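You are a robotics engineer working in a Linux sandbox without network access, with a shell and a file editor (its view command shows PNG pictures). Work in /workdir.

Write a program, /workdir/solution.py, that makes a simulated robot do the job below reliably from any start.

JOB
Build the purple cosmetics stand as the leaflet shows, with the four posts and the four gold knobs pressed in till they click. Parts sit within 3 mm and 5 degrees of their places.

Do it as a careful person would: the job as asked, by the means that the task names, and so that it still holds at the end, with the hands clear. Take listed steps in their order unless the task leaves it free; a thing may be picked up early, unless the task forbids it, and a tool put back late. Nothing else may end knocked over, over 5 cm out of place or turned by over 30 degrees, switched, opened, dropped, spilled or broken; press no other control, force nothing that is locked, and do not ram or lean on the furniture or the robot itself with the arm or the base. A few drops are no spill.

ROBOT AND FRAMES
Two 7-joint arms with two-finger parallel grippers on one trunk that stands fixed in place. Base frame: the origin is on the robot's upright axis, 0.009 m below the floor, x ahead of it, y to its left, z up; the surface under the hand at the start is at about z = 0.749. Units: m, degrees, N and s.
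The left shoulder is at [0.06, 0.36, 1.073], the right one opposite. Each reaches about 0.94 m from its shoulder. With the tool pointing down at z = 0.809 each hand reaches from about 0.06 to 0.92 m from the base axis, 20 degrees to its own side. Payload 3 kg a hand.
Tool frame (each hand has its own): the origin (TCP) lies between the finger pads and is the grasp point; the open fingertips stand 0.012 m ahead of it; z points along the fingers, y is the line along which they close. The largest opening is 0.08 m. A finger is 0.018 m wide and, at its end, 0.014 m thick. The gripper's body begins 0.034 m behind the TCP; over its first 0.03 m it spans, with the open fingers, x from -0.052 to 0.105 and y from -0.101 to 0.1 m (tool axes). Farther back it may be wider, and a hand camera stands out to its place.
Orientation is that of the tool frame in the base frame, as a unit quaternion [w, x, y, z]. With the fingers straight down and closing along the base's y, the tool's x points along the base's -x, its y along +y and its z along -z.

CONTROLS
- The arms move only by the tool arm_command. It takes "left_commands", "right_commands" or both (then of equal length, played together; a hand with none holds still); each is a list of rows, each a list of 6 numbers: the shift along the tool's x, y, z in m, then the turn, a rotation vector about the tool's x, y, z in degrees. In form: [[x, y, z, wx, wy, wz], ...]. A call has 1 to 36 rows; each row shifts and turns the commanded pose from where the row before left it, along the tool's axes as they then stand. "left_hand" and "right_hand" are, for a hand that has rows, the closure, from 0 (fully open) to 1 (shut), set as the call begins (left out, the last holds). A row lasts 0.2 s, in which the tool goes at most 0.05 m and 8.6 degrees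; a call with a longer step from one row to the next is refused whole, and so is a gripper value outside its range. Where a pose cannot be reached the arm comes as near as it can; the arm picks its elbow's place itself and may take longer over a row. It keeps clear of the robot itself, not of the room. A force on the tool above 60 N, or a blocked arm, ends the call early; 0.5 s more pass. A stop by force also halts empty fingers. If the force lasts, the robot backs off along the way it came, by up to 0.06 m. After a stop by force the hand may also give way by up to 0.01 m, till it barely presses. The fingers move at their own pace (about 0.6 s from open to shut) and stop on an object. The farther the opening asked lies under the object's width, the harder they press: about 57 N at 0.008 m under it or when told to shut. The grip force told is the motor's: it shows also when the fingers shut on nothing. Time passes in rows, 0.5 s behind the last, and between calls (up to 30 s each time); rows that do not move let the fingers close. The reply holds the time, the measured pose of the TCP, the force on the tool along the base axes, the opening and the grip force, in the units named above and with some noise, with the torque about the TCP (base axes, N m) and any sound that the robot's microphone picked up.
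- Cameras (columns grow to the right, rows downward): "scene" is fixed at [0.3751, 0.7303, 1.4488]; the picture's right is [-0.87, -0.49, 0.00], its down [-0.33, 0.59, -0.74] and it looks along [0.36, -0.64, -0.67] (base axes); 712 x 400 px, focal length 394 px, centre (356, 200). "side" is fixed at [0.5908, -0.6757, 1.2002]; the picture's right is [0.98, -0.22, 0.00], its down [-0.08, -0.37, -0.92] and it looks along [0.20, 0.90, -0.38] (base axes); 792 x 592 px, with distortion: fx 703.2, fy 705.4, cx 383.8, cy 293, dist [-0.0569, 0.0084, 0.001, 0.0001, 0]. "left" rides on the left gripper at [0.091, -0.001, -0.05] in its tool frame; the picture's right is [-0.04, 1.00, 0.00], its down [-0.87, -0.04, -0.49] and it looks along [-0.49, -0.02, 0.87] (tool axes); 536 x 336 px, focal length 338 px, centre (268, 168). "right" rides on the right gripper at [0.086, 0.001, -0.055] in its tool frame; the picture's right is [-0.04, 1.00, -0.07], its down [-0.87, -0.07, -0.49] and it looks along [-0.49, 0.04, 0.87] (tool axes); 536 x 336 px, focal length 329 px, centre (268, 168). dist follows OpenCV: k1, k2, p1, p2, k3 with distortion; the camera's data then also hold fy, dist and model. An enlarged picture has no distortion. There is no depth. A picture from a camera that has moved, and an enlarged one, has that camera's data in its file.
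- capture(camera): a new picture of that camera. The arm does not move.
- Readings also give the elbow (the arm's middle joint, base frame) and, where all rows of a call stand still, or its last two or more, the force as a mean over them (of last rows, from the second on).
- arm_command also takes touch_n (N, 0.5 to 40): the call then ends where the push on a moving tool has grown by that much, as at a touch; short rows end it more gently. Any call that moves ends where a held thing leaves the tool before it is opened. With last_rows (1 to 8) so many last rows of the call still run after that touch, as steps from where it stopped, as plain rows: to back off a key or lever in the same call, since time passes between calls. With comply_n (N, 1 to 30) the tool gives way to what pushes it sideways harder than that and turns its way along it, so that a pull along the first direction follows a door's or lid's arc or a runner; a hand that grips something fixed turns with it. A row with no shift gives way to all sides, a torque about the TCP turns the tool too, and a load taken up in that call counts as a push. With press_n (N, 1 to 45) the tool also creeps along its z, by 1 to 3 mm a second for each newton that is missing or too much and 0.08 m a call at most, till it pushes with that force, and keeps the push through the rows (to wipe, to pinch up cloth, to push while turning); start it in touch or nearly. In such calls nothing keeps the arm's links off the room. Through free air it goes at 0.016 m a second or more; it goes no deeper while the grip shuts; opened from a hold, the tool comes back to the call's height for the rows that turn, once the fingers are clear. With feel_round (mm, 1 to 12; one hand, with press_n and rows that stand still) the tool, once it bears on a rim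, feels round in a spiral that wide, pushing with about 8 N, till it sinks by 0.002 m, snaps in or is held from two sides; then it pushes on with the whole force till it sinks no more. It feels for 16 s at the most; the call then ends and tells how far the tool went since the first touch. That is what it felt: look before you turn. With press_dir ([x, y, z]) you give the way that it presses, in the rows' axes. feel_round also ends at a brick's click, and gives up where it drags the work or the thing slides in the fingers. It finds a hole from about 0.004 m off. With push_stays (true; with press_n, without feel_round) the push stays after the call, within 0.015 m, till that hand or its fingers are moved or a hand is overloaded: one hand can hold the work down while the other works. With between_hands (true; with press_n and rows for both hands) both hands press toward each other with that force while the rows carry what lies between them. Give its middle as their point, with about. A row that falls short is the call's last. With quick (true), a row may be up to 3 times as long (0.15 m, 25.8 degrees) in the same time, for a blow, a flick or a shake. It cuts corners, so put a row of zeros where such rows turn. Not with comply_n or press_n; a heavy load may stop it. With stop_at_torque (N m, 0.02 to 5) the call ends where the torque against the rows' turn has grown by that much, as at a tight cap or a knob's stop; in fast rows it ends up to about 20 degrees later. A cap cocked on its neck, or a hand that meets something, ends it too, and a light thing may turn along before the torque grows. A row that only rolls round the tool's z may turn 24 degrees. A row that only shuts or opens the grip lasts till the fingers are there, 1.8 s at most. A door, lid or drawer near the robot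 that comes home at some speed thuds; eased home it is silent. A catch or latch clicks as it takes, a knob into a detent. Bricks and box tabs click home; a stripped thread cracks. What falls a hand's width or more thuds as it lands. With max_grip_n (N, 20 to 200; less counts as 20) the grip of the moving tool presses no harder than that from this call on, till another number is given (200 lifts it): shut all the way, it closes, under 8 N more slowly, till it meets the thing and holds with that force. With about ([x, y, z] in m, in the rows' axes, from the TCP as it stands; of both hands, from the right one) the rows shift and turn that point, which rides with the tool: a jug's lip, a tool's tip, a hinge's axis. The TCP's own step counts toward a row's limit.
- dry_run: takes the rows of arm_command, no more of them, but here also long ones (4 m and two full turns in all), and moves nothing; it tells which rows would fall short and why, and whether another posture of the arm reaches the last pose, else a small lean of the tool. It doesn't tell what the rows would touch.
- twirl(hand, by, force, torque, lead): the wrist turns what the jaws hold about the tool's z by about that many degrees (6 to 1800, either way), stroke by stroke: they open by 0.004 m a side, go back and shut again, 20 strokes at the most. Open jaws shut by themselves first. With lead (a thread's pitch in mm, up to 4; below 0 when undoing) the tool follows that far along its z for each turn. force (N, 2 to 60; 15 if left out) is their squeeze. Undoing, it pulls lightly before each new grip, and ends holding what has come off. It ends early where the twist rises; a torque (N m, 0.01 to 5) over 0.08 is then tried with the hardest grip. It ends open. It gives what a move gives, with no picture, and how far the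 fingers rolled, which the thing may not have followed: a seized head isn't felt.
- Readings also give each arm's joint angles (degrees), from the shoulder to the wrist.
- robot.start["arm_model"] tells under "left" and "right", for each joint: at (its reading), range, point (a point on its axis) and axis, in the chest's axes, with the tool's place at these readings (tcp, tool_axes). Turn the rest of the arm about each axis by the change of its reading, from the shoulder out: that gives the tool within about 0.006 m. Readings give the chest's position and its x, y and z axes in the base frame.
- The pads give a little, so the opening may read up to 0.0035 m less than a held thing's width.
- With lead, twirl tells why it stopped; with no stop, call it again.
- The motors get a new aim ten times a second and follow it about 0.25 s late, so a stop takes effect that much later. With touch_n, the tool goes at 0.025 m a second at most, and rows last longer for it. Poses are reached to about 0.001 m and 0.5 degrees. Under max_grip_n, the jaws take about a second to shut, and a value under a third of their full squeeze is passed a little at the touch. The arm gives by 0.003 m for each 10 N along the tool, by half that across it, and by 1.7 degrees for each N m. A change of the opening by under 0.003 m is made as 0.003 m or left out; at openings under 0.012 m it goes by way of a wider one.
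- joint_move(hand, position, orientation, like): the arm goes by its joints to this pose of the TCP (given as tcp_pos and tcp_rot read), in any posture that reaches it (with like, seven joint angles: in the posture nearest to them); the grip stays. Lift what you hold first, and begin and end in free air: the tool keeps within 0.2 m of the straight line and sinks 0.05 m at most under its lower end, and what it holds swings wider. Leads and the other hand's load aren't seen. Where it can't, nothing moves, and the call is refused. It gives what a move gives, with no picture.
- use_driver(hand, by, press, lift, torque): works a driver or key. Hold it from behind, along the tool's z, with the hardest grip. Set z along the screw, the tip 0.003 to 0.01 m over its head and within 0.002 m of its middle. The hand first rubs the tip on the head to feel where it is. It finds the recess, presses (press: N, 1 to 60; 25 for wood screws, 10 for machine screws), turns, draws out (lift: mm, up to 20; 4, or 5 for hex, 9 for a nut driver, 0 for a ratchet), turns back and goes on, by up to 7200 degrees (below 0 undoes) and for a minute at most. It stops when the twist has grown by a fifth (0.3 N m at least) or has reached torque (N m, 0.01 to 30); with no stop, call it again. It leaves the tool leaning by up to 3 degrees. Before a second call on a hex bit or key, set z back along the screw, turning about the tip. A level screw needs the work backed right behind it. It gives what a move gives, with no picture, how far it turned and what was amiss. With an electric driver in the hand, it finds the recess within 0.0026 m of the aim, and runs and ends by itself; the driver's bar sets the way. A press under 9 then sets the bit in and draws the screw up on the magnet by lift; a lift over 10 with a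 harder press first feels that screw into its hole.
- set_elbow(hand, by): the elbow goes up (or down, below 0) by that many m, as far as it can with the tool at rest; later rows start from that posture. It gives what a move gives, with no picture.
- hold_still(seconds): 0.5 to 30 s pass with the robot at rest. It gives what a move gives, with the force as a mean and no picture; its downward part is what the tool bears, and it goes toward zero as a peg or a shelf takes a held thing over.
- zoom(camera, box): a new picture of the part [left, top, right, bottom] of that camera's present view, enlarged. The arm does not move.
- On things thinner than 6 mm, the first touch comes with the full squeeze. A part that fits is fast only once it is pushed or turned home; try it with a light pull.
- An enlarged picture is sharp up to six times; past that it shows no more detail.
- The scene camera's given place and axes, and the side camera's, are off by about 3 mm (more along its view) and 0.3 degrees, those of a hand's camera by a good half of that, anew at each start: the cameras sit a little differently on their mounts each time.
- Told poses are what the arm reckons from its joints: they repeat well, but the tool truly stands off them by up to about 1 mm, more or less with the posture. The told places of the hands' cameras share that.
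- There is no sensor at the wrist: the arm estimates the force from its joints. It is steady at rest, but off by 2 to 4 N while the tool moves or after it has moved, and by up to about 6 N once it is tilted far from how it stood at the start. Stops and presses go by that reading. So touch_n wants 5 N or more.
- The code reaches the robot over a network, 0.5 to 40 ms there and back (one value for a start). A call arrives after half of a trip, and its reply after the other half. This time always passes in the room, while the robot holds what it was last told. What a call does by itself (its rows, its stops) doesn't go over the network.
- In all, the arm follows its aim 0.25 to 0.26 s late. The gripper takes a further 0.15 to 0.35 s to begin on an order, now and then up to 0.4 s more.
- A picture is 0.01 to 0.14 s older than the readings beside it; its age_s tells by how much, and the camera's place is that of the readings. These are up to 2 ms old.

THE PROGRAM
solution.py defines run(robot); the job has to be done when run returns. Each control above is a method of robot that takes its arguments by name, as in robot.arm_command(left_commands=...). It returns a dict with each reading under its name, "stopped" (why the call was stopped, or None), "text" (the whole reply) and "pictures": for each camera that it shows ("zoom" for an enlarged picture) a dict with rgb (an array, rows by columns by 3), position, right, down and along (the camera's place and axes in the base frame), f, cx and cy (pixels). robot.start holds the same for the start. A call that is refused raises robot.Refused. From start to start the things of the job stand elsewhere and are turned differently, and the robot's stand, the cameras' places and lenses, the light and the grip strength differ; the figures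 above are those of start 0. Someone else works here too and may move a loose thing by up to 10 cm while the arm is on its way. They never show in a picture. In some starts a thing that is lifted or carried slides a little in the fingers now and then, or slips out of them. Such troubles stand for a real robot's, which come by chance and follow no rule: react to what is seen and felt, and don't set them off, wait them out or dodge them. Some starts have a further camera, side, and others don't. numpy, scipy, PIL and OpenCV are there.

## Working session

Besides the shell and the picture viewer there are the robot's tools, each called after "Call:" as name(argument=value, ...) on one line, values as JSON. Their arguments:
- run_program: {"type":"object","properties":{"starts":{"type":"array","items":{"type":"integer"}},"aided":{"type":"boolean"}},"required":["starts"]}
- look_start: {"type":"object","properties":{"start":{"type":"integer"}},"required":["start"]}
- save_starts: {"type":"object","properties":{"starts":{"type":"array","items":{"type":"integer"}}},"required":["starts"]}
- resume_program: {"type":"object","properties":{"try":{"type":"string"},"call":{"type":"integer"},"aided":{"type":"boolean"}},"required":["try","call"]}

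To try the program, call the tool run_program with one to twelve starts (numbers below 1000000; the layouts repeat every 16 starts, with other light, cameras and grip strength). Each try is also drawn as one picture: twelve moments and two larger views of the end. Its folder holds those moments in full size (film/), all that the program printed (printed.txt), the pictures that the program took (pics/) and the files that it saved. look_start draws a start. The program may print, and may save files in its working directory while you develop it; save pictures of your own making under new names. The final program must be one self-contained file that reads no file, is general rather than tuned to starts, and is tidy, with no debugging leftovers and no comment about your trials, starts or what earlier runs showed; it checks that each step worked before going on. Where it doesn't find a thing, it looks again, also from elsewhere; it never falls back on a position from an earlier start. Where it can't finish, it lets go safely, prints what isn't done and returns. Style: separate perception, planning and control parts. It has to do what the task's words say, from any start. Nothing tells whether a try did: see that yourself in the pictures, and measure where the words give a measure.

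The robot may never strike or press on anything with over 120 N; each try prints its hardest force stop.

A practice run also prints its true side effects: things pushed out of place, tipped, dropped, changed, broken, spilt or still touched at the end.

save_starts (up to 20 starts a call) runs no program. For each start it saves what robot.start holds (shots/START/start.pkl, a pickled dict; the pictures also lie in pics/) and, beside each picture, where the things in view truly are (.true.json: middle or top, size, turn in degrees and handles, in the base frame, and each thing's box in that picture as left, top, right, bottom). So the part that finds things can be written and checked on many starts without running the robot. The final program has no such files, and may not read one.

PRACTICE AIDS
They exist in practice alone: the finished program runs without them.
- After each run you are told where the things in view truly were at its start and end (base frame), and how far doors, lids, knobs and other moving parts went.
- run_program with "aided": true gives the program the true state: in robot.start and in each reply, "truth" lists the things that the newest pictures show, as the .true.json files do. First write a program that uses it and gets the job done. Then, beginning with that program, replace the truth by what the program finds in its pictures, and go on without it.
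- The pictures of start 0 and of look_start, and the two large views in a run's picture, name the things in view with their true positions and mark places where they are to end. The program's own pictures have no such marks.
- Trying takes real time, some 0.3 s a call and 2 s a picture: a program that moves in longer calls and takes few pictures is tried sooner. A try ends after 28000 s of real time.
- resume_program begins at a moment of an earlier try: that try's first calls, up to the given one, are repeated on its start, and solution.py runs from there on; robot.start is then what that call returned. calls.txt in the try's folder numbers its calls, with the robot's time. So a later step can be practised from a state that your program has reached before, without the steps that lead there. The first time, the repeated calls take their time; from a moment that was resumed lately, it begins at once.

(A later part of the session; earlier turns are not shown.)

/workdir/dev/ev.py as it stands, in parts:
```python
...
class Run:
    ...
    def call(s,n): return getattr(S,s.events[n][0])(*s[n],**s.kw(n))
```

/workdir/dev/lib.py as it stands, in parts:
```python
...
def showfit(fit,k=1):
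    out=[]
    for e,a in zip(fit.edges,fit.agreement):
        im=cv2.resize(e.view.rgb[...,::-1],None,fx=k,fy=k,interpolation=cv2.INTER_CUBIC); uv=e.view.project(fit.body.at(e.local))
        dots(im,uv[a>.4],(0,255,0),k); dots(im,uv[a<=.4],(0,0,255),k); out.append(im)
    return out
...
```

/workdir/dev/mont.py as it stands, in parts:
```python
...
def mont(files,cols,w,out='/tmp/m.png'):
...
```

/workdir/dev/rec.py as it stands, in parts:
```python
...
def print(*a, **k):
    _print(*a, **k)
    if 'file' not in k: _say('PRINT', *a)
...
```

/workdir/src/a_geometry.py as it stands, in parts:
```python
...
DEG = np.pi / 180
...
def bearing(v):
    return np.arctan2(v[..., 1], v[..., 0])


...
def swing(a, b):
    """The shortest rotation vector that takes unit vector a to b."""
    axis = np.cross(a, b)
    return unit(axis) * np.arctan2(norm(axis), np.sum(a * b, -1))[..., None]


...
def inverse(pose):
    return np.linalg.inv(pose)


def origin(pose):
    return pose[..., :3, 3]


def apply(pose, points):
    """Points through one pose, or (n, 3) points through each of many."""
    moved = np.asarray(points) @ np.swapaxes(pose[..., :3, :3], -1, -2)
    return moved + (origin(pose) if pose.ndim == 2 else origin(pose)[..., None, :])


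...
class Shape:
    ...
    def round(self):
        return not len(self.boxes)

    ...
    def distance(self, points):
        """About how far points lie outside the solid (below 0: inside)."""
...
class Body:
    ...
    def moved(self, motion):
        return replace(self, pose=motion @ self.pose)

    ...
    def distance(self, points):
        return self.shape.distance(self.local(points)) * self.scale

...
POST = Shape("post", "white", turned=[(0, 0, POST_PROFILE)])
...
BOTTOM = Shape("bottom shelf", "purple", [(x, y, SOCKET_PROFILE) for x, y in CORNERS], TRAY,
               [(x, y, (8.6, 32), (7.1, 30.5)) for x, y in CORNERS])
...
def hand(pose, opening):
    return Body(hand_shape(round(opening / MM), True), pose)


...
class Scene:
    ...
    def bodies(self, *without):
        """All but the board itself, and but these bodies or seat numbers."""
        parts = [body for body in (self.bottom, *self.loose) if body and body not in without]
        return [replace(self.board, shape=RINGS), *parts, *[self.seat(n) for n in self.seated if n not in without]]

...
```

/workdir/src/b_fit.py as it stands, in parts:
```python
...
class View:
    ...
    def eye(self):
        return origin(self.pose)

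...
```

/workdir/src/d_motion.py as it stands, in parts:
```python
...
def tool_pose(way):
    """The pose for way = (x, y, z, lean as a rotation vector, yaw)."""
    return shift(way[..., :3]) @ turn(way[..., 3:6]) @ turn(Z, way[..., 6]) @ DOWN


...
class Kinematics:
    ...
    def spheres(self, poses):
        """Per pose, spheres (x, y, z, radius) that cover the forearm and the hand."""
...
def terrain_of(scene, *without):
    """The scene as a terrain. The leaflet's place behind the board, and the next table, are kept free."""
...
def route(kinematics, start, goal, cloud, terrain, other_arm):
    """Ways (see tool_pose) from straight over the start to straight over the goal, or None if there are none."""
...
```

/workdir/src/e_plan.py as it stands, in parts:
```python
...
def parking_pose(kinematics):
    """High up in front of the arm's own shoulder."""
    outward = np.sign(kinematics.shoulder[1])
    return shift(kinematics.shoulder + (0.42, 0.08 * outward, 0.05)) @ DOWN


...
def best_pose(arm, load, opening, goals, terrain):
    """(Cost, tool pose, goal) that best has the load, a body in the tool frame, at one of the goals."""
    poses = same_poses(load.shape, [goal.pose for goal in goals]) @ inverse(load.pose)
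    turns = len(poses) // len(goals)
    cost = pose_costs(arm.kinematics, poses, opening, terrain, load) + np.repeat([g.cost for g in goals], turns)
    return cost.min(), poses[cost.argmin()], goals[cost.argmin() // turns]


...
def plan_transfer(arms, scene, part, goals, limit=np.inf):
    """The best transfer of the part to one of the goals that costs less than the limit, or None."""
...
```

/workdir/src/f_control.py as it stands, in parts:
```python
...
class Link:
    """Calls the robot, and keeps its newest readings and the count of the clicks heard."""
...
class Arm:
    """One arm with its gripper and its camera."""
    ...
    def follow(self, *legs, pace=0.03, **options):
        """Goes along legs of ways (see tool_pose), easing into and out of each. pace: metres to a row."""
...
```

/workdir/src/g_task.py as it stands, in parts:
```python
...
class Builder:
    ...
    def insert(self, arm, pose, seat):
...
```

```bash
cd /workdir && grep -v ' \. arm_command' runs/016_start12/log.txt | cut -c1-260 | head -150
```

```text
   2    0.0  back_off 
   2    0.0  survey 
   3    2.9    travel left P[549.0, 0.3, 1254.5] l6.2 y-0.3 -> True (0.1s)
   6    9.7      . set_elbow right [0.3465, -0.0067, 1.0909] F [0.2, 0.5, 1.5] w 0.08 0.1 [34.9, -24.9, 20.9, 144.8, -17.4, 46.0, 66.3] {'right hand out of reach, approached as far as the arm can': 'row 1'}
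   6    9.7    travel right P[346.5, -6.8, 1091.1] l25.1 y0.0 -> True (0.2s)
   8   14.3    travel left P[628.6, 433.7, 1104.6] l19.3 y-60.3 -> True (0.1s)
  10   20.4    travel right P[770.7, -374.7, 1131.8] l3.1 y100.0 -> True (0.2s)
  11   20.4    #0 find_board 0.7649 1.0179 -> board@[733.3, -174.1, 757.7] t0.0 a-96.8 (0.8s)
  13   29.3      . set_elbow right [0.4801, -0.4395, 1.1239] F [0.0, -1.0, 1.7] w 0.08 0.1 [1.6, -23.6, -10.9, 134.8, -4.7, 68.3, -7.0] {'right hand out of reach, approached as far as the arm can': 'row 1'}
  13   29.3    travel right P[480.2, -439.9, 1122.9] l0.0 y-0.0 -> True (0.7s)
  14   34.5    travel left P[650.0, -123.2, 1003.3] l6.2 y-40.3 -> True (0.2s)
  16   39.4    travel left P[728.9, 73.4, 1009.3] l33.1 y-100.4 -> True (0.1s)
  18   46.4    travel left P[455.5, -155.3, 1009.3] l33.1 y-0.4 -> True (0.2s)
  20   54.1    travel left P[740.0, -66.6, 984.5] l19.3 y-120.3 -> True (0.2s)
  22   60.6    travel left P[480.2, 440.1, 1122.9] l0.0 y-0.0 -> True (0.2s)
  23   64.4    travel right P[634.7, -162.5, 986.4] l3.1 y0.0 -> True (0.1s)
  27   74.2      . set_elbow right [0.7412, -0.1493, 0.9869] F [0.5, -0.2, 1.7] w 0.08 0.0 [1.5, 33.5, 19.6, 86.0, -11.7, 59.7, -156.5] {'right hand out of reach, approached as far as the arm can': 'row 1'}
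  27   74.2    travel right P[741.7, -148.8, 986.4] l3.1 y-180.0 -> True (0.2s)
  29   79.5    travel right P[734.4, -378.7, 992.9] l25.1 y100.0 -> True (0.2s)
  31   83.0    travel right P[580.2, -356.3, 992.9] l25.1 y60.0 -> True (0.1s)
  32   83.0    #1 find_board 0.7639 1.0235 -> board@[732.7, -174.6, 756.5] t0.0 a-96.7 (0.7s)
  33   89.1    travel left P[559.6, 408.2, 1113.3] l33.3 y-60.6 -> True (0.1s)
  35   93.7    travel right P[515.4, -755.5, 1095.8] l25.0 y60.1 -> True (0.1s)
  37   97.3    travel left P[613.4, 184.9, 1260.3] l6.3 y-40.5 -> True (0.1s)
  39  102.2    travel right P[779.0, -527.0, 1135.3] l3.2 y120.1 -> True (0.2s)
  40  102.2    #2 find_scene  -> Scene(bottom shelf@[681.1, -157.1, 780.1] t0.0 a74.1 seated[] home[]
                        top shelf@[749.2, 45.8, 780.1] t0.0 a176.3
                        post@[706.3, -408.7, 839.6] t0.0 a0.0
                        post@[715.0, -364.4, 839.6] t0.0 a0.0
                        post@[795.6, -347.5, 839.6] t0.0 a0.0
                        post@[799.8, -399.8, 839.6] t0.0 a0.0
                        knob@[528.3, -473.3, 761.7] t0.0 a0.0
                        knob@[562.9, -269.6, 776.0] t0.0 a0.0
                        knob@[619.8, -375.9, 776.0] t0.0 a0.0
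                        knob@[843.7, -446.4, 776.0] t0.0 a0.0
                        ) (5.7s)
  40  102.2  prepare_site 
  40  102.2    #3 building_sites  ->  (0.4s)
  40  102.2    #4 plan_transfer bottom shelf@[681.1, -157.1, 780.1] t0.0 a74.1 -> Transfer(c1.15 right bottom shelf@[681.1, -157.1, 780.1] t0.0 a74.1 hold[0.0, 0.0, 23.0] pitch0 op20 grasp P[681.1, -157.1, 786.7] l0.0 y-15.9 goal [701.0, -167.0, 764.0] seat No
  40  102.2    fetch Transfer(c1.15 right bottom shelf@[681.1, -157.1, 780.1] t0.0 a74.1 hold[0.0, 0.0, 23.0] pitch0 op20 grasp P[681.1, -157.1, 786.7] l0.0 y-15.9 goal [701.0, -167.0, 764.0] seat None)
  42  116.8      travel right P[681.1, -157.1, 936.7] l0.0 y-15.9 -> True (0.2s)
  43  116.8      #5 track bottom shelf@[681.1, -157.1, 780.1] t0.0 a74.1 -> Fit(q0.76 n[295] bottom shelf@[681.6, -156.4, 780.1] t0.0 a74.2) (0.1s)
  44  119.1      travel right P[681.6, -156.4, 786.7] l0.0 y-15.8 -> True (0.1s)
  48  125.2      lower right P[681.6, -156.4, 786.7] l0.0 y-15.8 -> 0.0002 (0.0s)
  50  128.9  deliver right
  51  131.2    travel right P[701.1, -167.1, 786.7] l0.0 y4.1 -> True (0.1s)
  51  131.2    set_down right P[701.1, -167.1, 786.7] l0.0 y4.1
  55  136.3      lower right P[701.1, -167.1, 785.7] l0.0 y4.1 -> 0.0009 (0.0s)
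  57  138.8      survey 
  60  145.2        travel right P[540.5, -182.0, 1241.2] l3.2 y0.1 -> True (0.1s)
  63  150.3          . set_elbow left [0.3483, -0.0576, 1.1219] F [-1.9, 3.2, -0.6] w 0.08 0.1 [23.0, -18.5, 37.9, 132.7, -24.7, 51.5, 75.4] {'left hand out of reach, approached as far as the arm can': 'row 1'}
  63  150.3        travel left P[347.8, -57.3, 1113.3] l33.3 y-0.6 -> True (0.1s)
  65  155.8        travel right P[735.5, -545.5, 1135.3] l3.2 y100.1 -> True (0.1s)
  66  155.8        #6 find_scene  -> Scene(bottom shelf@[701.3, -167.2, 780.1] t0.0 a93.6 seated[] home[]
                        top shelf@[749.3, 46.5, 780.1] t0.0 a176.3
                        knob@[563.5, -269.6, 776.0] t0.0 a0.0
                        knob@[620.2, -375.8, 776.0] t0.0 a0.0
                        knob@[990.4, -602.8, 775.0] t141.6 a167.6
                        knob@[1009.2, -671.7, 758.8] t144.2 a166.2
                        ) (8.6s)
  67  171.4        travel left P[797.6, 284.2, 1110.4] l19.5 y-100.5 -> True (0.2s)
  70  177.3          . set_elbow right [0.4095, -0.6693, 1.0973] F [-0.2, -0.2, 0.8] w 0.08 0.1 [-15.9, -18.8, -31.5, 134.6, 17.5, 59.8, -94.7] {'right hand out of reach, approached as far as the arm can': 'row 1'}
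  70  177.3        travel right P[409.7, -670.1, 1095.8] l25.0 y40.1 -> True (0.1s)
  71  177.3        #7 find_scene  -> Scene(bottom shelf@[701.2, -167.3, 780.1] t0.0 a93.6 seated[] home[]
                        top shelf@[748.9, 46.1, 780.1] t0.0 a176.2
                        post@[799.8, -399.8, 839.6] t0.0 a0.0
                        post@[715.2, -365.0, 839.6] t0.0 a0.0
                        post@[706.8, -409.6, 839.6] t0.0 a0.0
                        post@[795.8, -347.4, 839.6] t0.0 a0.0
                        knob@[563.3, -269.6, 776.0] t0.0 a0.0
                        knob@[843.4, -446.8, 776.0] t0.0 a0.0
                        knob@[528.2, -473.3, 761.7] t0.0 a0.0
                        knob@[620.2, -375.8, 776.0] t0.0 a0.0
                        ) (6.5s)
  71  177.3  prepare_site 
  71  177.3  #8 plan_transfer post@[706.8, -409.6, 839.6] t0.0 a0.0 -> Transfer(c0.00 right post@[706.8, -409.6, 839.6] t0.0 a0.0 hold[0.0, 0.0, 126.2] pitch0 op27 grasp P[706.8, -409.6, 889.9] l0.0 y45.0 goal [764.0, -260.0, 780.0] seat 2) (0.3s)
  71  177.3  fetch Transfer(c0.00 right post@[706.8, -409.6, 839.6] t0.0 a0.0 hold[0.0, 0.0, 126.2] pitch0 op27 grasp P[706.8, -409.6, 889.9] l0.0 y45.0 goal [764.0, -260.0, 780.0] seat 2)
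  73  189.3    travel right P[706.8, -409.6, 949.9] l0.0 y45.0 -> True (0.1s)
  74  189.3    #9 track post@[706.8, -409.6, 839.6] t0.0 a0.0 -> Fit(q0.90 n[242] post@[706.7, -408.6, 839.6] t0.0 a131.8) (0.0s)
  75  190.8    travel right P[706.7, -408.6, 889.9] l0.0 y45.0 -> True (0.1s)
  79  198.1    lower right P[706.7, -408.6, 889.9] l0.0 y45.0 -> 0.0001 (0.0s)
  81  201.3  deliver right
  82  204.4    travel right P[764.3, -259.7, 906.3] l0.0 y48.6 -> True (0.1s)
  82  204.4    insert right P[764.3, -259.7, 906.3] l0.0 y48.6 2
  82  204.4      line_up right P[764.3, -259.7, 906.3] l0.0 y48.6 2
  84  208.0        travel left P[718.8, -26.8, 1097.9] l33.3 y-80.6 -> True (0.1s)
  85  208.0        #10 track bottom shelf@[701.2, -167.3, 780.1] t0.0 a93.6 -> Fit(q0.76 n[127, 168] bottom shelf@[701.2, -166.7, 780.1] t0.0 a93.7) (0.1s)
  85  208.0        #11 fit_in_hand post@[764.7, -259.4, 891.9] t0.4 a42.6 P[764.4, -259.1, 941.9] l0.2 y48.4 -> Fit(q0.82 n[149, 108] post@[765.1, -259.1, 891.7] t0.4 a53.6) (0.1s)
  85  208.0        -> P[763.6, -259.1, 906.2] l0.3 y48.4
  90  215.1      lower right P[763.6, -259.1, 906.2] l0.3 y48.4 -> 0.0013 (0.0s)
  90  215.1      press right 50 0.8942
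  93  218.2        -> True
  95  221.2      check_seat right 2
  97  221.2        #12 track bottom shelf@[701.2, -166.7, 780.1] t0.0 a93.7 -> Fit(q0.79 n[126, 163] bottom shelf@[700.7, -166.6, 780.1] t0.0 a93.8) (0.1s)
  97  221.2  #13 plan_transfer post@[715.2, -365.0, 839.6] t0.0 a0.0 -> Transfer(c0.00 right post@[715.2, -365.0, 839.6] t0.0 a0.0 hold[0.0, 0.0, 126.2] pitch0 op27 grasp P[715.2, -365.0, 889.9] l0.0 y45.0 goal [637.0, -74.0, 780.0] seat 0) (0.3s)
  97  221.2  fetch Transfer(c0.00 right post@[715.2, -365.0, 839.6] t0.0 a0.0 hold[0.0, 0.0, 126.2] pitch0 op27 grasp P[715.2, -365.0, 889.9] l0.0 y45.0 goal [637.0, -74.0, 780.0] seat 0)
  99  224.5    travel right P[715.2, -365.0, 949.9] l0.0 y45.0 -> True (0.1s)
 100  224.5    #14 track post@[715.2, -365.0, 839.6] t0.0 a0.0 -> Fit(q0.86 n[247] post@[715.4, -364.2, 839.6] t0.0 a136.1) (0.1s)
 101  226.0    travel right P[715.4, -364.2, 889.9] l0.0 y45.0 -> True (0.1s)
 105  233.3    lower right P[715.4, -364.2, 889.9] l0.0 y45.0 -> 0.0002 (0.0s)
 107  236.7  deliver right
 108  242.3      travel left P[480.2, 440.1, 1122.9] l0.0 y-0.0 -> True (0.2s)
 109  246.0      travel right P[637.3, -74.5, 906.3] l0.0 y78.8 -> True (0.1s)
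 109  246.0    travel right P[637.3, -74.5, 906.3] l0.0 y78.8 -> True (0.4s)
 109  246.0    insert right P[637.3, -74.5, 906.3] l0.0 y78.8 0
 109  246.0      line_up right P[637.3, -74.5, 906.3] l0.0 y78.8 0
 111  252.4        travel left P[664.7, 70.1, 1041.9] l33.3 y-100.6 -> True (0.2s)
 112  252.4        #15 track bottom shelf@[700.7, -166.6, 780.1] t0.0 a93.8 -> Fit(q0.70 n[177, 615] bottom shelf@[700.4, -166.2, 780.3] t0.0 a93.7) (0.2s)
 112  252.4        #16 fit_in_hand post@[636.5, -74.2, 891.8] t0.3 a-50.5 P[636.9, -74.4, 942.5] l0.2 y78.9 -> Fit(q0.77 n[151, 119] post@[636.1, -75.0, 892.0] t0.2 a-37.5) (0.1s)
 112  252.4        -> P[637.8, -73.2, 906.7] l0.3 y78.9
 117  259.8      lower right P[637.8, -73.2, 906.7] l0.3 y78.9 -> 0.0008 (0.0s)
 117  259.8      press right 50 0.8947
 120  262.9        -> True
 122  265.6      check_seat right 0
 124  265.6        #17 track bottom shelf@[700.4, -166.2, 780.1] t0.0 a93.7 -> Fit(q0.76 n[176, 215] bottom shelf@[701.4, -166.6, 780.3] t0.0 a93.7) (0.1s)
 124  265.6  #18 plan_transfer post@[795.8, -347.4, 839.6] t0.0 a0.0 -> Transfer(c0.00 right post@[795.8, -347.4, 839.6] t0.0 a0.0 hold[0.0, 0.0, 126.2] pitch0 op27 grasp P[795.8, -347.4, 889.9] l0.0 y60.0 goal [650.0, -266.0, 780.0] seat 1) (0.3s)
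 124  265.6  fetch Transfer(c0.00 right post@[795.8, -347.4, 839.6] t0.0 a0.0 hold[0.0, 0.0, 126.2] pitch0 op27 grasp P[795.8, -347.4, 889.9] l0.0 y60.0 goal [650.0, -266.0, 780.0] seat 1)
 126  270.5    travel right P[795.8, -347.4, 949.9] l0.0 y60.0 -> True (0.1s)
 127  270.5    #19 track post@[795.8, -347.4, 839.6] t0.0 a0.0 -> Fit(q0.89 n[236] post@[796.3, -346.8, 839.6] t0.0 a144.8) (0.1s)
 128  272.0    travel right P[796.3, -346.8, 889.9] l0.0 y60.0 -> True (0.1s)
 132  279.5    lower right P[796.3, -346.8, 889.9] l0.0 y60.0 -> 0.0004 (0.0s)
 134  282.2  deliver right
 135  284.9    travel right P[650.5, -266.2, 906.3] l0.0 y48.7 -> True (0.1s)
 135  284.9    insert right P[650.5, -266.2, 906.3] l0.0 y48.7 1
 135  284.9      line_up right P[650.5, -266.2, 906.3] l0.0 y48.7 1
 137  284.9        #20 track bottom shelf@[701.4, -166.6, 780.1] t0.0 a93.7 -> Fit(q0.57 n[510, 117] bottom shelf@[701.6, -166.4, 780.0] t0.0 a93.7) (0.1s)
 137  284.9        #21 fit_in_hand post@[650.2, -266.7, 891.6] t0.5 a141.0 P[649.9, -266.4, 941.9] l0.5 y48.9 -> Fit(q0.86 n[152, 129] post@[650.2, -266.4, 891.5] t0.6 a100.4) (0.1s)
 137  284.9        -> P[650.4, -266.6, 906.3] l0.4 y48.9
 140  290.3      lower right P[650.4, -266.6, 906.3] l0.4 y48.9 -> 0.0014 (0.0s)
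 140  290.3      press right 50 0.8943
 142  292.4        -> True
 144  294.9      check_seat right 1
 146  297.2        travel left P[692.5, -32.4, 1079.9] l33.3 y-100.6 -> True (0.1s)
 147  297.2        #22 track bottom shelf@[701.6, -166.4, 780.1] t0.0 a93.7 -> Fit(q0.74 n[142, 121] bottom shelf@[703.0, -166.4, 780.2] t0.0 a93.2) (0.1s)
 147  297.2  #23 plan_transfer post@[799.8, -399.8, 839.6] t0.0 a0.0 -> Transfer(c0.01 right post@[799.8, -399.8, 839.6] t0.0 a0.0 hold[0.0, 0.0, 126.2] pitch0 op27 grasp P[799.8, -399.8, 889.9] l0.0 y45.0 goal [755.0, -67.0, 780.0] seat 3) (0.2s)
 147  297.2  fetch Transfer(c0.01 right post@[799.8, -399.8, 839.6] t0.0 a0.0 hold[0.0, 0.0, 126.2] pitch0 op27 grasp P[799.8, -399.8, 889.9] l0.0 y45.0 goal [755.0, -67.0, 780.0] seat 3)
 149  301.0    travel right P[799.8, -399.8, 949.9] l0.0 y45.0 -> True (0.1s)
 150  301.0    #24 track post@[799.8, -399.8, 839.6] t0.0 a0.0 -> Fit(q0.85 n[243] post@[800.3, -399.0, 839.6] t0.0 a134.4) (0.1s)
 151  302.5    travel right P[800.3, -399.0, 889.9] l0.0 y45.0 -> True (0.1s)
 155  310.0    lower right P[800.3, -399.0, 889.9] l0.0 y45.0 -> 0.0004 (0.0s)
 157  313.4  deliver right
 159  320.7        . set_elbow left [0.48, 0.4401, 1.1239] F [-1.1, 0.4, -1.0] w 0.08 0.1 [9.0, -24.0, -17.5, 134.3, -7.5, 69.3, -4.5] {'left hand out of reach, approached as far as the arm can': 'row 1'}
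 159  320.7      travel left P[480.2, 440.1, 1122.9] l0.0 y-0.0 -> True (0.2s)
 160  324.7      travel right P[754.8, -67.3, 906.3] l0.0 y63.2 -> True (0.1s)
 160  324.7    travel right P[754.8, -67.3, 906.3] l0.0 y63.2 -> True (0.4s)
 160  324.7    insert right P[754.8, -67.3, 906.3] l0.0 y63.2 3
 160  324.7      line_up right P[754.8, -67.3, 906.3] l0.0 y63.2 3
 162  331.2        travel left P[775.9, 77.2, 1042.1] l33.3 y-100.6 -> True (0.2s)
 163  331.2        #25 track bottom shelf@[703.0, -166.4, 780.1] t0.0 a93.2 -> Fit(q0.24 n[98, 520] bottom shelf@[703.4, -170.0, 780.0] t0.0 a93.0) (0.1s)
 163  331.2  PRINT Setback: the stand is not where it was.
```

View /workdir/runs/016_start12/film.png

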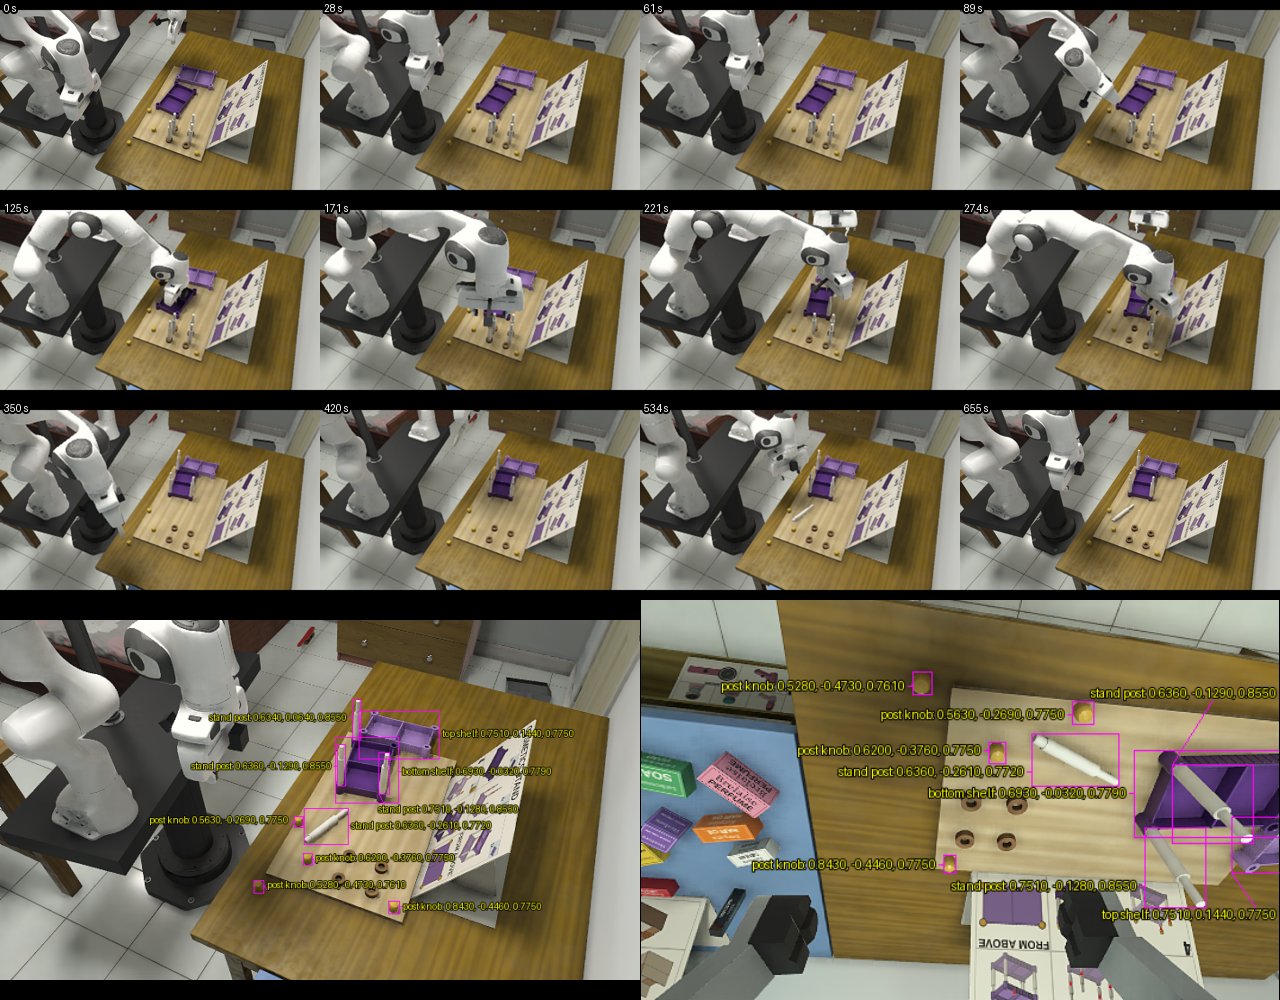

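```bash
cd /workdir && awk '$1>=160' runs/016_start12/log.txt | grep -v '^  *\(knob\|post\|top\|)\)' | cut -c1-230 | head -70
```

```text
 160  324.7      travel right P[754.8, -67.3, 906.3] l0.0 y63.2 -> True (0.1s)
 160  324.7    travel right P[754.8, -67.3, 906.3] l0.0 y63.2 -> True (0.4s)
 160  324.7    insert right P[754.8, -67.3, 906.3] l0.0 y63.2 3
 160  324.7      line_up right P[754.8, -67.3, 906.3] l0.0 y63.2 3
 162  331.2        travel left P[775.9, 77.2, 1042.1] l33.3 y-100.6 -> True (0.2s)
 163  331.2        #25 track bottom shelf@[703.0, -166.4, 780.1] t0.0 a93.2 -> Fit(q0.24 n[98, 520] bottom shelf@[703.4, -170.0, 780.0] t0.0 a93.0) (0.1s)
 163  331.2  PRINT Setback: the stand is not where it was.
 163  331.2  back_off 
 163  331.2  survey 
 164  336.3    travel left P[574.2, 86.8, 1110.4] l19.5 y-40.5 -> True (0.1s)
 166  340.7    travel right P[540.5, -182.0, 1241.2] l3.2 y0.1 -> True (0.2s)
 168  345.3    travel left P[797.6, 284.2, 1110.4] l19.5 y-100.5 -> True (0.1s)
 171  350.9      . set_elbow right [0.5392, -0.5598, 1.0987] F [0.5, -0.8, 0.0] w 0.01 56.2 [16.3, -11.7, -39.7, 126.4, 2.1, 56.8, -63.8] {'right hand out of reach, approached as far as the arm can': 'row 1'}
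 171  350.9    travel right P[540.6, -560.3, 1091.5] l11.0 y40.1 -> True (0.2s)
 172  350.9    #26 find_scene  -> Scene(bottom shelf@[693.3, -31.7, 780.1] t0.0 a90.7 seated[0, 1, 2] home[0, 1, 2]
 172  350.9  deliver right
 173  377.9    travel right P[634.0, -268.0, 889.9] l0.0 y60.0 -> True (0.2s)
 173  377.9    set_down right P[634.0, -268.0, 889.9] l0.0 y60.0
 177  382.0        . arm_command right [0.6356, -0.2661, 0.9109] F [0.0, -1.8, 0.0] w 0.01 55.7  {'stopped': 'stopped in row 4 (right hand): the force on the tool changed by as muc'}
 177  382.0      lower right P[634.0, -268.0, 888.9] l0.0 y60.0 -> 0.0220 (0.0s)
 177  382.0  PRINT Setback: something is in the way of the post.
 177  382.0  back_off 
 177  382.0  survey 
 179  386.7    travel right P[540.5, -182.0, 1241.2] l3.2 y0.1 -> True (0.2s)
 181  392.4    travel left P[460.5, 46.7, 1199.6] l19.5 y-20.5 -> True (0.2s)
 184  397.9      . set_elbow right [0.5396, -0.5606, 1.0988] F [1.0, -1.5, 0.1] w 0.01 56.0 [29.6, -14.8, -51.9, 126.3, -2.9, 56.8, -60.2] {'right hand out of reach, approached as far as the arm can': 'row 1'}
 184  397.9    travel right P[540.6, -560.3, 1091.5] l11.0 y40.1 -> True (0.1s)
 185  397.9    #27 find_scene  -> Scene(bottom shelf@[693.2, -32.7, 780.1] t0.0 a90.7 seated[0, 1, 2] home[0, 1, 2]
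 185  397.9  deliver right
 187  407.8      . set_elbow right [0.6321, -0.2672, 0.9099] F [0.5, -1.6, 1.7] w 0.01 56.2 [23.8, 18.3, -14.9, 120.6, 7.0, 41.8, -55.7] {'right hand out of reach, approached as far as the arm can': 'row 1'}
 187  407.8    travel right P[634.0, -268.0, 889.9] l0.0 y60.0 -> True (0.1s)
 187  407.8    set_down right P[634.0, -268.0, 889.9] l0.0 y60.0
 189  410.1        . arm_command right [0.6345, -0.2678, 0.9091] F [0.3, -2.2, 0.0] w 0.01 55.9  {'stopped': 'stopped in row 4 (right hand): the force on the tool changed by as muc'}
 189  410.1      lower right P[634.0, -268.0, 888.9] l0.0 y60.0 -> 0.0202 (0.0s)
 189  410.1  PRINT Setback: something is in the way of the post.
 189  410.1  back_off 
 190  411.1  survey 
 192  415.6    travel right P[540.5, -182.0, 1241.2] l3.2 y0.1 -> True (0.1s)
 194  420.1    travel left P[720.0, 283.5, 1110.4] l19.5 y-80.5 -> True (0.1s)
 197  425.7      . set_elbow right [0.5384, -0.5609, 1.1003] F [0.8, -0.5, 0.7] w 0.01 55.6 [22.5, -13.3, -45.4, 126.4, -0.3, 56.9, -62.4] {'right hand out of reach, approached as far as the arm can': 'row 1'}
 197  425.7    travel right P[540.6, -560.3, 1091.5] l11.0 y40.1 -> True (0.2s)
 198  425.7    #28 find_scene  -> Scene(bottom shelf@[693.4, -32.7, 780.1] t0.0 a90.7 seated[0, 1, 2] home[0, 1, 2]
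 198  425.7  deliver right
 200  434.0      . set_elbow right [0.6346, -0.269, 0.9083] F [0.3, -1.6, 1.7] w 0.01 55.8 [37.5, 20.9, -29.2, 119.7, 14.5, 43.1, -60.5] {'right hand out of reach, approached as far as the arm can': 'row 1'}
 200  434.0    travel right P[634.0, -268.0, 889.9] l0.0 y60.0 -> True (0.1s)
 200  434.0    set_down right P[634.0, -268.0, 889.9] l0.0 y60.0
 204  438.1        . arm_command right [0.6338, -0.2679, 0.9077] F [0.0, -1.7, 0.7] w 0.01 56.0  {'stopped': 'stopped in row 4 (right hand): the force on the tool changed by as muc'}
 204  438.1      lower right P[634.0, -268.0, 888.9] l0.0 y60.0 -> 0.0188 (0.0s)
 206  440.6      survey 
 209  447.1        travel right P[540.5, -182.0, 1241.2] l3.2 y0.1 -> True (0.1s)
 212  453.8          . set_elbow left [0.3478, -0.0575, 1.1134] F [-0.9, 2.8, -0.4] w 0.08 0.0 [33.6, -16.1, 28.3, 133.5, -30.2, 51.6, 79.6] {'left hand out of reach, approached as far as the arm can': 'row 1'}
 212  453.8        travel left P[347.8, -57.3, 1113.3] l33.3 y-0.6 -> True (0.2s)
 215  460.5          . set_elbow right [0.7333, -0.5459, 1.1374] F [-0.8, -1.3, 0.5] w 0.08 0.1 [1.9, 27.3, -23.0, 73.5, 8.6, 79.2, -119.8] {'right hand out of reach, approached as far as the arm can': 'row 1'}
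 215  460.5        travel right P[735.5, -545.5, 1135.3] l3.2 y100.1 -> True (0.2s)
 216  460.5        #29 find_scene  -> Scene(bottom shelf@[692.8, -32.4, 780.1] t0.0 a90.6 seated[0, 1, 2] home[0, 1, 2]
 216  460.5  inspect post@[636.5, -261.7, 774.5] t90.4 a60.9
 217  470.4    travel right P[652.3, -311.6, 981.7] l3.2 y100.1 -> True (0.1s)
 219  478.0    travel right P[604.1, -221.5, 981.7] l3.2 y-59.9 -> True (0.1s)
 220  478.0    #30 fit_closely post@[636.5, -261.7, 774.5] t90.4 a60.9 -> Fit(q0.83 n[253, 306] post@[636.0, -260.7, 773.0] t90.0 a60.5) (0.2s)
 220  478.0    -> post@[636.0, -260.7, 773.0] t90.0 a60.5
 220  478.0  #31 plan_transfer post@[636.0, -260.7, 773.0] t90.0 a60.5 -> None (0.9s)
 220  478.0    #33 plan_transfer post@[636.0, -260.7, 773.0] t90.0 a60.5 -> None (0.7s)
 220  478.0    #34 plan_transfer post@[636.0, -260.7, 773.0] t90.0 a60.5 -> Transfer(c4.17 right post@[636.0, -260.7, 773.0] t90.0 a60.5 hold[-6.0, 0.0, 126.2] pitch90 op27 grasp P[660.7, -217.0, 779.0] l0.0 y60.5 goal [830.0, -26
 220  478.0    #35 plan_transfer post@[754.0, -268.0, 772.9] t90.0 a180.0 -> None (1.0s)
 220  478.0    #36 plan_transfer post@[636.0, -260.7, 773.0] t90.0 a60.5 -> Transfer(c4.29 right post@[636.0, -260.7, 773.0] t90.0 a60.5 hold[-6.0, 0.0, 126.2] pitch90 op27 grasp P[660.7, -217.0, 779.0] l0.0 y60.5 goal [760.0, -29
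 220  478.0    #37 plan_transfer post@[694.0, -256.0, 772.9] t90.0 a150.0 -> None (0.8s)
 220  478.0    #38 plan_transfer post@[636.0, -260.7, 773.0] t90.0 a60.5 -> Transfer(c4.34 right post@[636.0, -260.7, 773.0] t90.0 a60.5 hold[-6.0, 0.0, 126.2] pitch90 op27 grasp P[660.7, -217.0, 779.0] l0.0 y60.5 goal [770.0, -25
 220  478.0    #39 plan_transfer post@[694.0, -256.0, 772.9] t90.0 a180.0 -> None (0.9s)
 220  478.0    #40 plan_transfer post@[636.0, -260.7, 773.0] t90.0 a60.5 -> Transfer(c4.51 right post@[636.0, -260.7, 773.0] t90.0 a60.5 hold[-6.0, 0.0, 126.2] pitch90 op27 grasp P[660.7, -217.0, 779.0] l0.0 y60.5 goal [672.0, -33
 220  478.0    #41 plan_transfer post@[634.0, -268.0, 772.9] t90.0 a120.0 -> None (0.8s)
```

```bash
cd /workdir/dev && cat > sf.py <<'EOF'
# show the fit of events: sf.py run n [n...]
from ev import *
r=Run(sys.argv[1]); ims=[]
for n in map(int,sys.argv[2:]):
    f=r.call(n); print(n,r.events[n][0],'q%.2f'%f.quality,f.body.centre,f.body.tilt/DEG,f.camera_errors[:,:3].ravel()*1000); ims+=showfit(f,2)
mont(ims,2 if len(ims)<=4 else 3,640 if len(ims)<=4 else 480)
EOF
python sf.py 12 25 20
```

```text
25 track q0.24 [ 0.7034 -0.17    0.78  ] 8.537736462515939e-07 [ 0.2098  0.0169 -0.0081  0.1956  0.1426 -0.0014]
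20 track q0.57 [ 0.7016 -0.1664  0.78  ] 0.0 [-0.008   0.0053 -0.5449  0.159  -0.3752 -0.1309]
```

View /tmp/m.png

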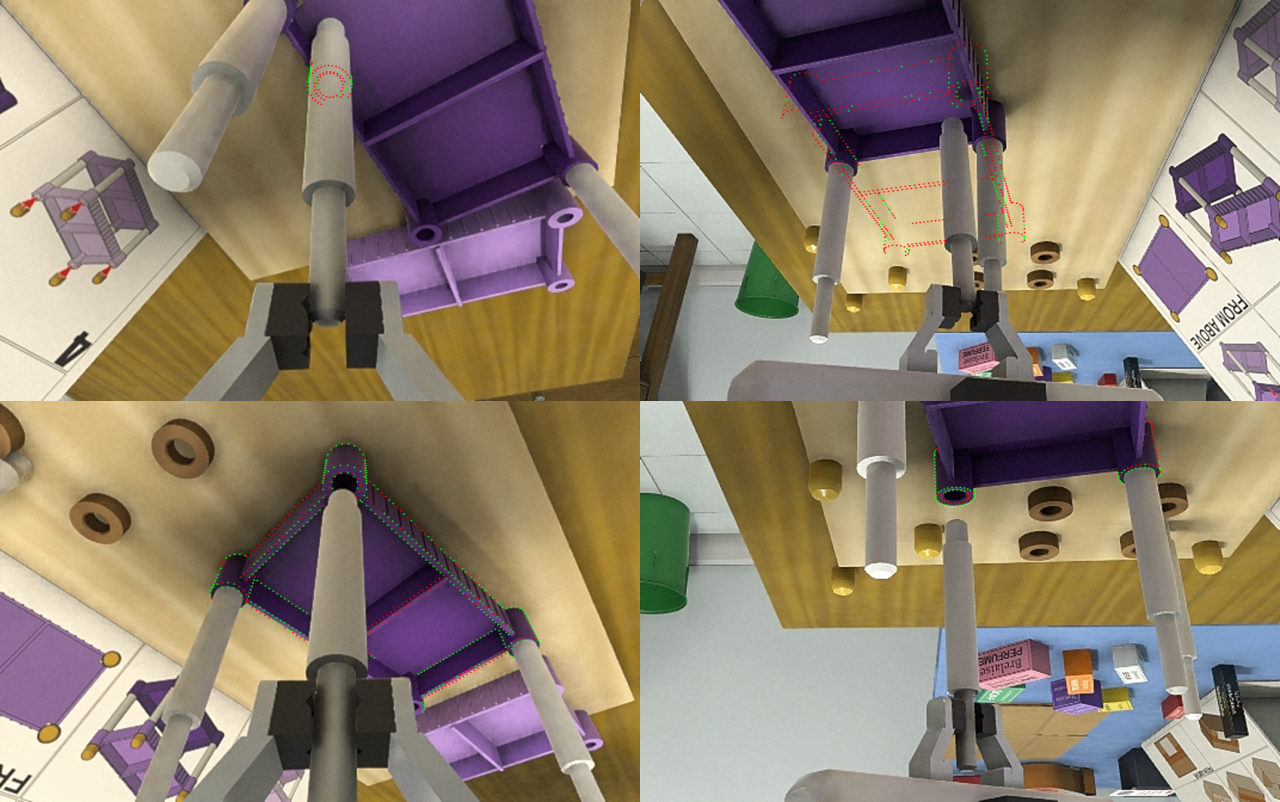

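```bash
cd /workdir/dev && cat > /tmp/a.py <<'EOF'
import sys; sys.path.insert(0,'/workdir/dev')
from ev import *
r=Run('12'); arms,scene,part,goals=r[23]
t=plan_transfer(arms,scene,part,goals); arm=t.arm
scene.loose.remove(part); load=part.moved(inverse(t.grasp)); ter=terrain_of(scene)
c,pose,g=best_pose(arm,load,t.hold.opening,goals,ter)
cloud=np.concatenate([hand(np.eye(4),.01).skin,load.skin])
w=route(arm.kinematics,t.grasp,pose,cloud,ter,arms[0].kinematics.spheres(parking_pose(arms[0].kinematics)[None])[0])
for x in w[::2]:
    P=tool_pose(x); pts=apply(P,cloud); print((x[:3]*1000).round(),[round(b.distance(pts).min()*1000) for b in scene.bodies() if b.shape in(POST,BOTTOM)])
EOF
python /tmp/a.py; sed -n 155,165p /workdir/runs/016_start12/calls.txt | cut -c1-300; ls /workdir/runs/016_start12/film
```

```text
[ 800. -400.  922.] [124, 254, 95, 56]
[ 811. -383.  922.] [112, 245, 92, 40]
[ 821. -367.  922.] [101, 235, 90, 28]
[ 829. -350.  922.] [91, 225, 90, 22]
[ 836. -333.  922.] [82, 216, 92, 22]
[ 841. -317.  922.] [75, 206, 95, 22]
[ 845. -300.  922.] [70, 197, 99, 22]
[ 848. -283.  922.] [67, 187, 104, 23]
[ 849. -267.  922.] [65, 177, 109, 29]
[ 849. -250.  922.] [64, 166, 115, 37]
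[ 847. -234.  922.] [66, 155, 119, 37]
[ 844. -217.  922.] [70, 143, 113, 32]
[ 840. -200.  922.] [69, 130, 108, 30]
[ 834. -184.  922.] [64, 117, 102, 30]
[ 827. -167.  922.] [58, 102, 97, 30]
[ 819. -150.  922.] [50, 87, 94, 31]
[ 809. -134.  925.] [42, 73, 93, 37]
[ 797. -117.  933.] [35, 63, 98, 52]
[ 785. -101.  942.] [31, 57, 106, 69]
[770. -84. 943.] [21, 51, 111, 84]
[755. -67. 943.] [20, 52, 118, 101]
155 310.0 s arm_command
156 312.1 s arm_command
157 313.4 s arm_command
158 319.8 s arm_command
159 320.7 s set_elbow
160 324.7 s arm_command
161 324.7 s zoom
162 331.2 s arm_command
163 331.2 s zoom
164 336.3 s arm_command
165 336.3 s capture
00_0s.png
01_28s.png
02_61s.png
03_89s.png
04_125s.png
05_171s.png
06_221s.png
07_274s.png
08_350s.png
09_420s.png
10_534s.png
11_655s.png
```

```bash
cd /workdir && cat > solution.py <<'EOF'
def run(robot):
    pass
EOF
```

```text
(no output)
```

Call:
resume_program(try="016_start12", call=159)

```text
start 12: the program ran to its end; ended at 321 s after 0 calls; force stops 0; side effects: cr post4 is still touched; picture: runs/017_start12/film.png
truly, at the start (base frame, m): bottom shelf middle [0.681, -0.157, 0.779], turned -106.0 degrees; top shelf middle [0.749, 0.047, 0.779], turned -4.0 degrees; stand post middle [0.715, -0.365, 0.839], turned -140.0 degrees; stand post middle [0.796, -0.348, 0.839], turned -83.0 degrees; stand post middle [0.706, -0.409, 0.839], turned 83.0 degrees; stand post middle [0.8, -0.4, 0.839], turned 36.0 degrees; post knob middle [0.563, -0.269, 0.775], turned 41.0 degrees; post knob middle [0.843, -0.446, 0.775], turned -111.0 degrees; post knob middle [0.62, -0.376, 0.775], turned -65.0 degrees; post knob middle [0.528, -0.473, 0.761], turned 133.0 degrees; stand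 board middle [0.733, -0.175, 0.762], turned -97.0 degrees; perfume box middle [0.671, -0.747, 0.768], turned -144.0 degrees
truly, at the end (base frame, m): bottom shelf middle [0.703, -0.166, 0.779], turned -87.0 degrees; top shelf middle [0.749, 0.047, 0.779], turned -4.0 degrees; stand post middle [0.64, -0.073, 0.855], turned -108.0 degrees; stand post middle [0.651, -0.266, 0.855], turned -96.0 degrees; stand post middle [0.765, -0.259, 0.855], turned 84.0 degrees; stand post middle [0.8, -0.4, 0.839], turned 35.0 degrees; post knob middle [0.563, -0.269, 0.775], turned 41.0 degrees; post knob middle [0.843, -0.446, 0.775], turned -111.0 degrees; post knob middle [0.62, -0.376, 0.775], turned -65.0 degrees; post knob middle [0.528, -0.473, 0.761], turned 133.0 degrees; stand board middle [0.733, -0.175, 0.762], turned -97.0 degrees; stand leaflet middle [0.998, -0.206, 0.881], turned -97.0 degrees; lamp board middle [0.865, -0.37, 0.53], turned -99.0 degrees
```

Call:
resume_program(try="016_start12", call=160)

```text
start 12: the program ran to its end; ended at 325 s after 0 calls; force stops 0; side effects: cr post4 is still touched; picture: runs/018_start12/film.png
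truly, at the start (base frame, m): bottom shelf middle [0.681, -0.157, 0.779], turned -106.0 degrees; top shelf middle [0.749, 0.047, 0.779], turned -4.0 degrees; stand post middle [0.715, -0.365, 0.839], turned -140.0 degrees; stand post middle [0.796, -0.348, 0.839], turned -83.0 degrees; stand post middle [0.706, -0.409, 0.839], turned 83.0 degrees; stand post middle [0.8, -0.4, 0.839], turned 36.0 degrees; post knob middle [0.563, -0.269, 0.775], turned 41.0 degrees; post knob middle [0.843, -0.446, 0.775], turned -111.0 degrees; post knob middle [0.62, -0.376, 0.775], turned -65.0 degrees; post knob middle [0.528, -0.473, 0.761], turned 133.0 degrees; stand board middle [0.733, -0.175, 0.762], turned -97.0 degrees; perfume box middle [0.671, -0.747, 0.768], turned -144.0 degrees
truly, at the end (base frame, m): bottom shelf middle [0.699, -0.03, 0.779], turned -86.0 degrees; top shelf middle [0.751, 0.144, 0.775], turned -6.0 degrees; stand post middle [0.634, 0.062, 0.855], turned -108.0 degrees; stand post middle [0.648, -0.13, 0.855], turned -96.0 degrees; stand post middle [0.763, -0.122, 0.855], turned 85.0 degrees; stand post middle [0.747, -0.083, 0.865], turned 52.0 degrees; post knob middle [0.563, -0.269, 0.775], turned 41.0 degrees; post knob middle [0.843, -0.446, 0.775], turned -111.0 degrees; post knob middle [0.62, -0.376, 0.775], turned -65.0 degrees; post knob middle [0.528, -0.473, 0.761], turned 133.0 degrees; stand board middle [0.733, -0.175, 0.762], turned -97.0 degrees; stand leaflet middle [0.998, -0.206, 0.881], turned -97.0 degrees
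```

```bash
cd /workdir && (cat src/*.py; cat <<'EOF'
def run(robot):
    class L(Link): pass
    link=Link(robot)
    arm=Arm.__new__(Arm); arm.link=link; arm.side='right'; arm.load=None
    def show(tag):
        r=robot.capture(camera='scene')
        print(tag,origin(arm.pose),arm.opening,[(t['name'][:7],t['centre']) for t in r['truth'] if t['name']=='bottom shelf' or (t['name']=='stand post' and abs(t['centre'][0]-origin(arm.pose)[0])<.03 and abs(t['centre'][1]-origin(arm.pose)[1])<.03)])
    show('a')
    P=arm.pose
    def way(p): return np.concatenate([origin(p),swing(-Z,p[:3,2]),[bearing(-p[:3,0])]])
    w0=way(P); w1=w0.copy(); w1[2]=.922
    arm.follow([w0,w1]); show('lift')
    s=np.linspace(0,1,40)[:,None]; w2=np.array([.7548,-.0673,.943,0,0,0,63.2*DEG]); W=w1+s*(w2-w1); W[:,0]-=(4*s*(1-s)*.07)[:,0]; W[:,2]=np.interp(s[:,0],[0,.15,.25,1],[.922,.922,.938,.943])
    arm.follow(W); show('moved')
EOF
) > solution.py
```

```text
(no output)
```

Call:
resume_program(try="016_start12", call=159, aided=true)

```text
start 12: the program ran to its end; ended at 326 s after 5 calls; force stops 0; side effects: cr post4 is still touched; picture: runs/019_start12/film.png
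truly, at the start (base frame, m): bottom shelf middle [0.681, -0.157, 0.779], turned -106.0 degrees; top shelf middle [0.749, 0.047, 0.779], turned -4.0 degrees; stand post middle [0.715, -0.365, 0.839], turned -140.0 degrees; stand post middle [0.796, -0.348, 0.839], turned -83.0 degrees; stand post middle [0.706, -0.409, 0.839], turned 83.0 degrees; stand post middle [0.8, -0.4, 0.839], turned 36.0 degrees; post knob middle [0.563, -0.269, 0.775], turned 41.0 degrees; post knob middle [0.843, -0.446, 0.775], turned -111.0 degrees; post knob middle [0.62, -0.376, 0.775], turned -65.0 degrees; post knob middle [0.528, -0.473, 0.761], turned 133.0 degrees; stand board middle [0.733, -0.175, 0.762], turned -97.0 degrees; perfume box middle [0.671, -0.747, 0.768], turned -144.0 degrees
truly, at the end (base frame, m): bottom shelf middle [0.696, -0.049, 0.779], turned -90.0 degrees; top shelf middle [0.753, 0.128, 0.776], turned -4.0 degrees; stand post middle [0.639, 0.047, 0.855], turned -112.0 degrees; stand post middle [0.639, -0.145, 0.855], turned -100.0 degrees; stand post middle [0.754, -0.146, 0.855], turned 81.0 degrees; stand post middle [0.746, -0.084, 0.866], turned 52.0 degrees; post knob middle [0.563, -0.269, 0.775], turned 41.0 degrees; post knob middle [0.843, -0.446, 0.775], turned -111.0 degrees; post knob middle [0.62, -0.376, 0.775], turned -65.0 degrees; post knob middle [0.528, -0.473, 0.761], turned 133.0 degrees; stand board middle [0.733, -0.175, 0.762], turned -97.0 degrees; stand leaflet middle [0.998, -0.206, 0.881], turned -97.0 degrees
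a [ 0.8003 -0.3991  0.8909] 0.011 [('bottom ', [0.703, -0.166, 0.779]), ('stand p', [0.8, -0.4, 0.839])]
lift [ 0.8004 -0.3991  0.9219] 0.01 [('bottom ', [0.703, -0.166, 0.779]), ('stand p', [0.8, -0.401, 0.843])]
moved [ 0.7545 -0.0676  0.9433] 0.01 [('bottom ', [0.696, -0.049, 0.779]), ('stand p', [0.746, -0.084, 0.866])]
```

```bash
cd /workdir && grep ' \. arm_command' runs/016_start12/log.txt | cut -c1-200 | head -30
```

```text
  49  127.6      . arm_command right [0.6811, -0.1568, 0.7867] F [0.92, -0.47, 2.55] w 0.004 22.6  
  50  128.9      . arm_command right [0.681, -0.1569, 0.7867] F [0.57, -0.61, 2.71] w 0.004 56.0  
  80  200.1    . arm_command right [0.7064, -0.4089, 0.89] F [-0.22, -1.15, 0.77] w 0.0112 27.0  
  81  201.3    . arm_command right [0.7064, -0.4089, 0.89] F [-0.21, -1.16, 0.82] w 0.0112 56.3  
  91  216.2        . arm_command right [0.7646, -0.2588, 0.9073] F [-0.95, -1.21, 7.74] w 0.011 55.8  
  92  217.3        . arm_command right [0.7643, -0.2587, 0.9064] F [-0.99, -1.23, 11.97] w 0.011 55.3  {'heard': 'snap'}
  93  218.2        . arm_command right [0.7644, -0.2585, 0.9064] F [-0.3, -1.9, 6.3] w 0.011 55.9  
 106  235.4    . arm_command right [0.7151, -0.3642, 0.8901] F [-0.54, -2.0, 1.92] w 0.0112 17.5  
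 107  236.7    . arm_command right [0.7151, -0.3642, 0.8901] F [-0.51, -2.04, 1.89] w 0.0112 56.0  
 118  260.9        . arm_command right [0.638, -0.0738, 0.9073] F [-0.78, -0.93, 8.65] w 0.0112 55.9  
 119  262.0        . arm_command right [0.6379, -0.0736, 0.9063] F [-0.69, -1.8, 12.12] w 0.0112 55.5  {'heard': 'snap'}
 120  262.9        . arm_command right [0.638, -0.0736, 0.9063] F [-0.8, -1.6, 4.0] w 0.0112 56.4  
 133  281.4    . arm_command right [0.7964, -0.3466, 0.8902] F [-0.11, -1.45, 1.35] w 0.011 27.1  
 134  282.2    . arm_command right [0.7964, -0.3466, 0.8902] F [-0.78, -1.76, 1.26] w 0.011 56.3  
 141  291.4        . arm_command right [0.6511, -0.2658, 0.9066] F [-1.14, -1.1, 7.75] w 0.011 55.8  {'heard': 'snap'}
 142  292.4        . arm_command right [0.6511, -0.2657, 0.9066] F [-0.6, -1.3, 3.7] w 0.011 55.5  
 156  312.1    . arm_command right [0.8004, -0.3991, 0.8904] F [0.27, -0.63, 0.3] w 0.011 16.7  
 157  313.4    . arm_command right [0.8004, -0.3991, 0.8904] F [0.24, -0.59, 0.29] w 0.011 56.1  
 177  382.0        . arm_command right [0.6356, -0.2661, 0.9109] F [0.0, -1.8, 0.0] w 0.01 55.7  {'stopped': 'stopped in row 4 (right hand): the force on the tool changed by as muc'}
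 189  410.1        . arm_command right [0.6345, -0.2678, 0.9091] F [0.3, -2.2, 0.0] w 0.01 55.9  {'stopped': 'stopped in row 4 (right hand): the force on the tool changed by as muc'}
 204  438.1        . arm_command right [0.6338, -0.2679, 0.9077] F [0.0, -1.7, 0.7] w 0.01 56.0  {'stopped': 'stopped in row 4 (right hand): the force on the tool changed by as muc'}
```

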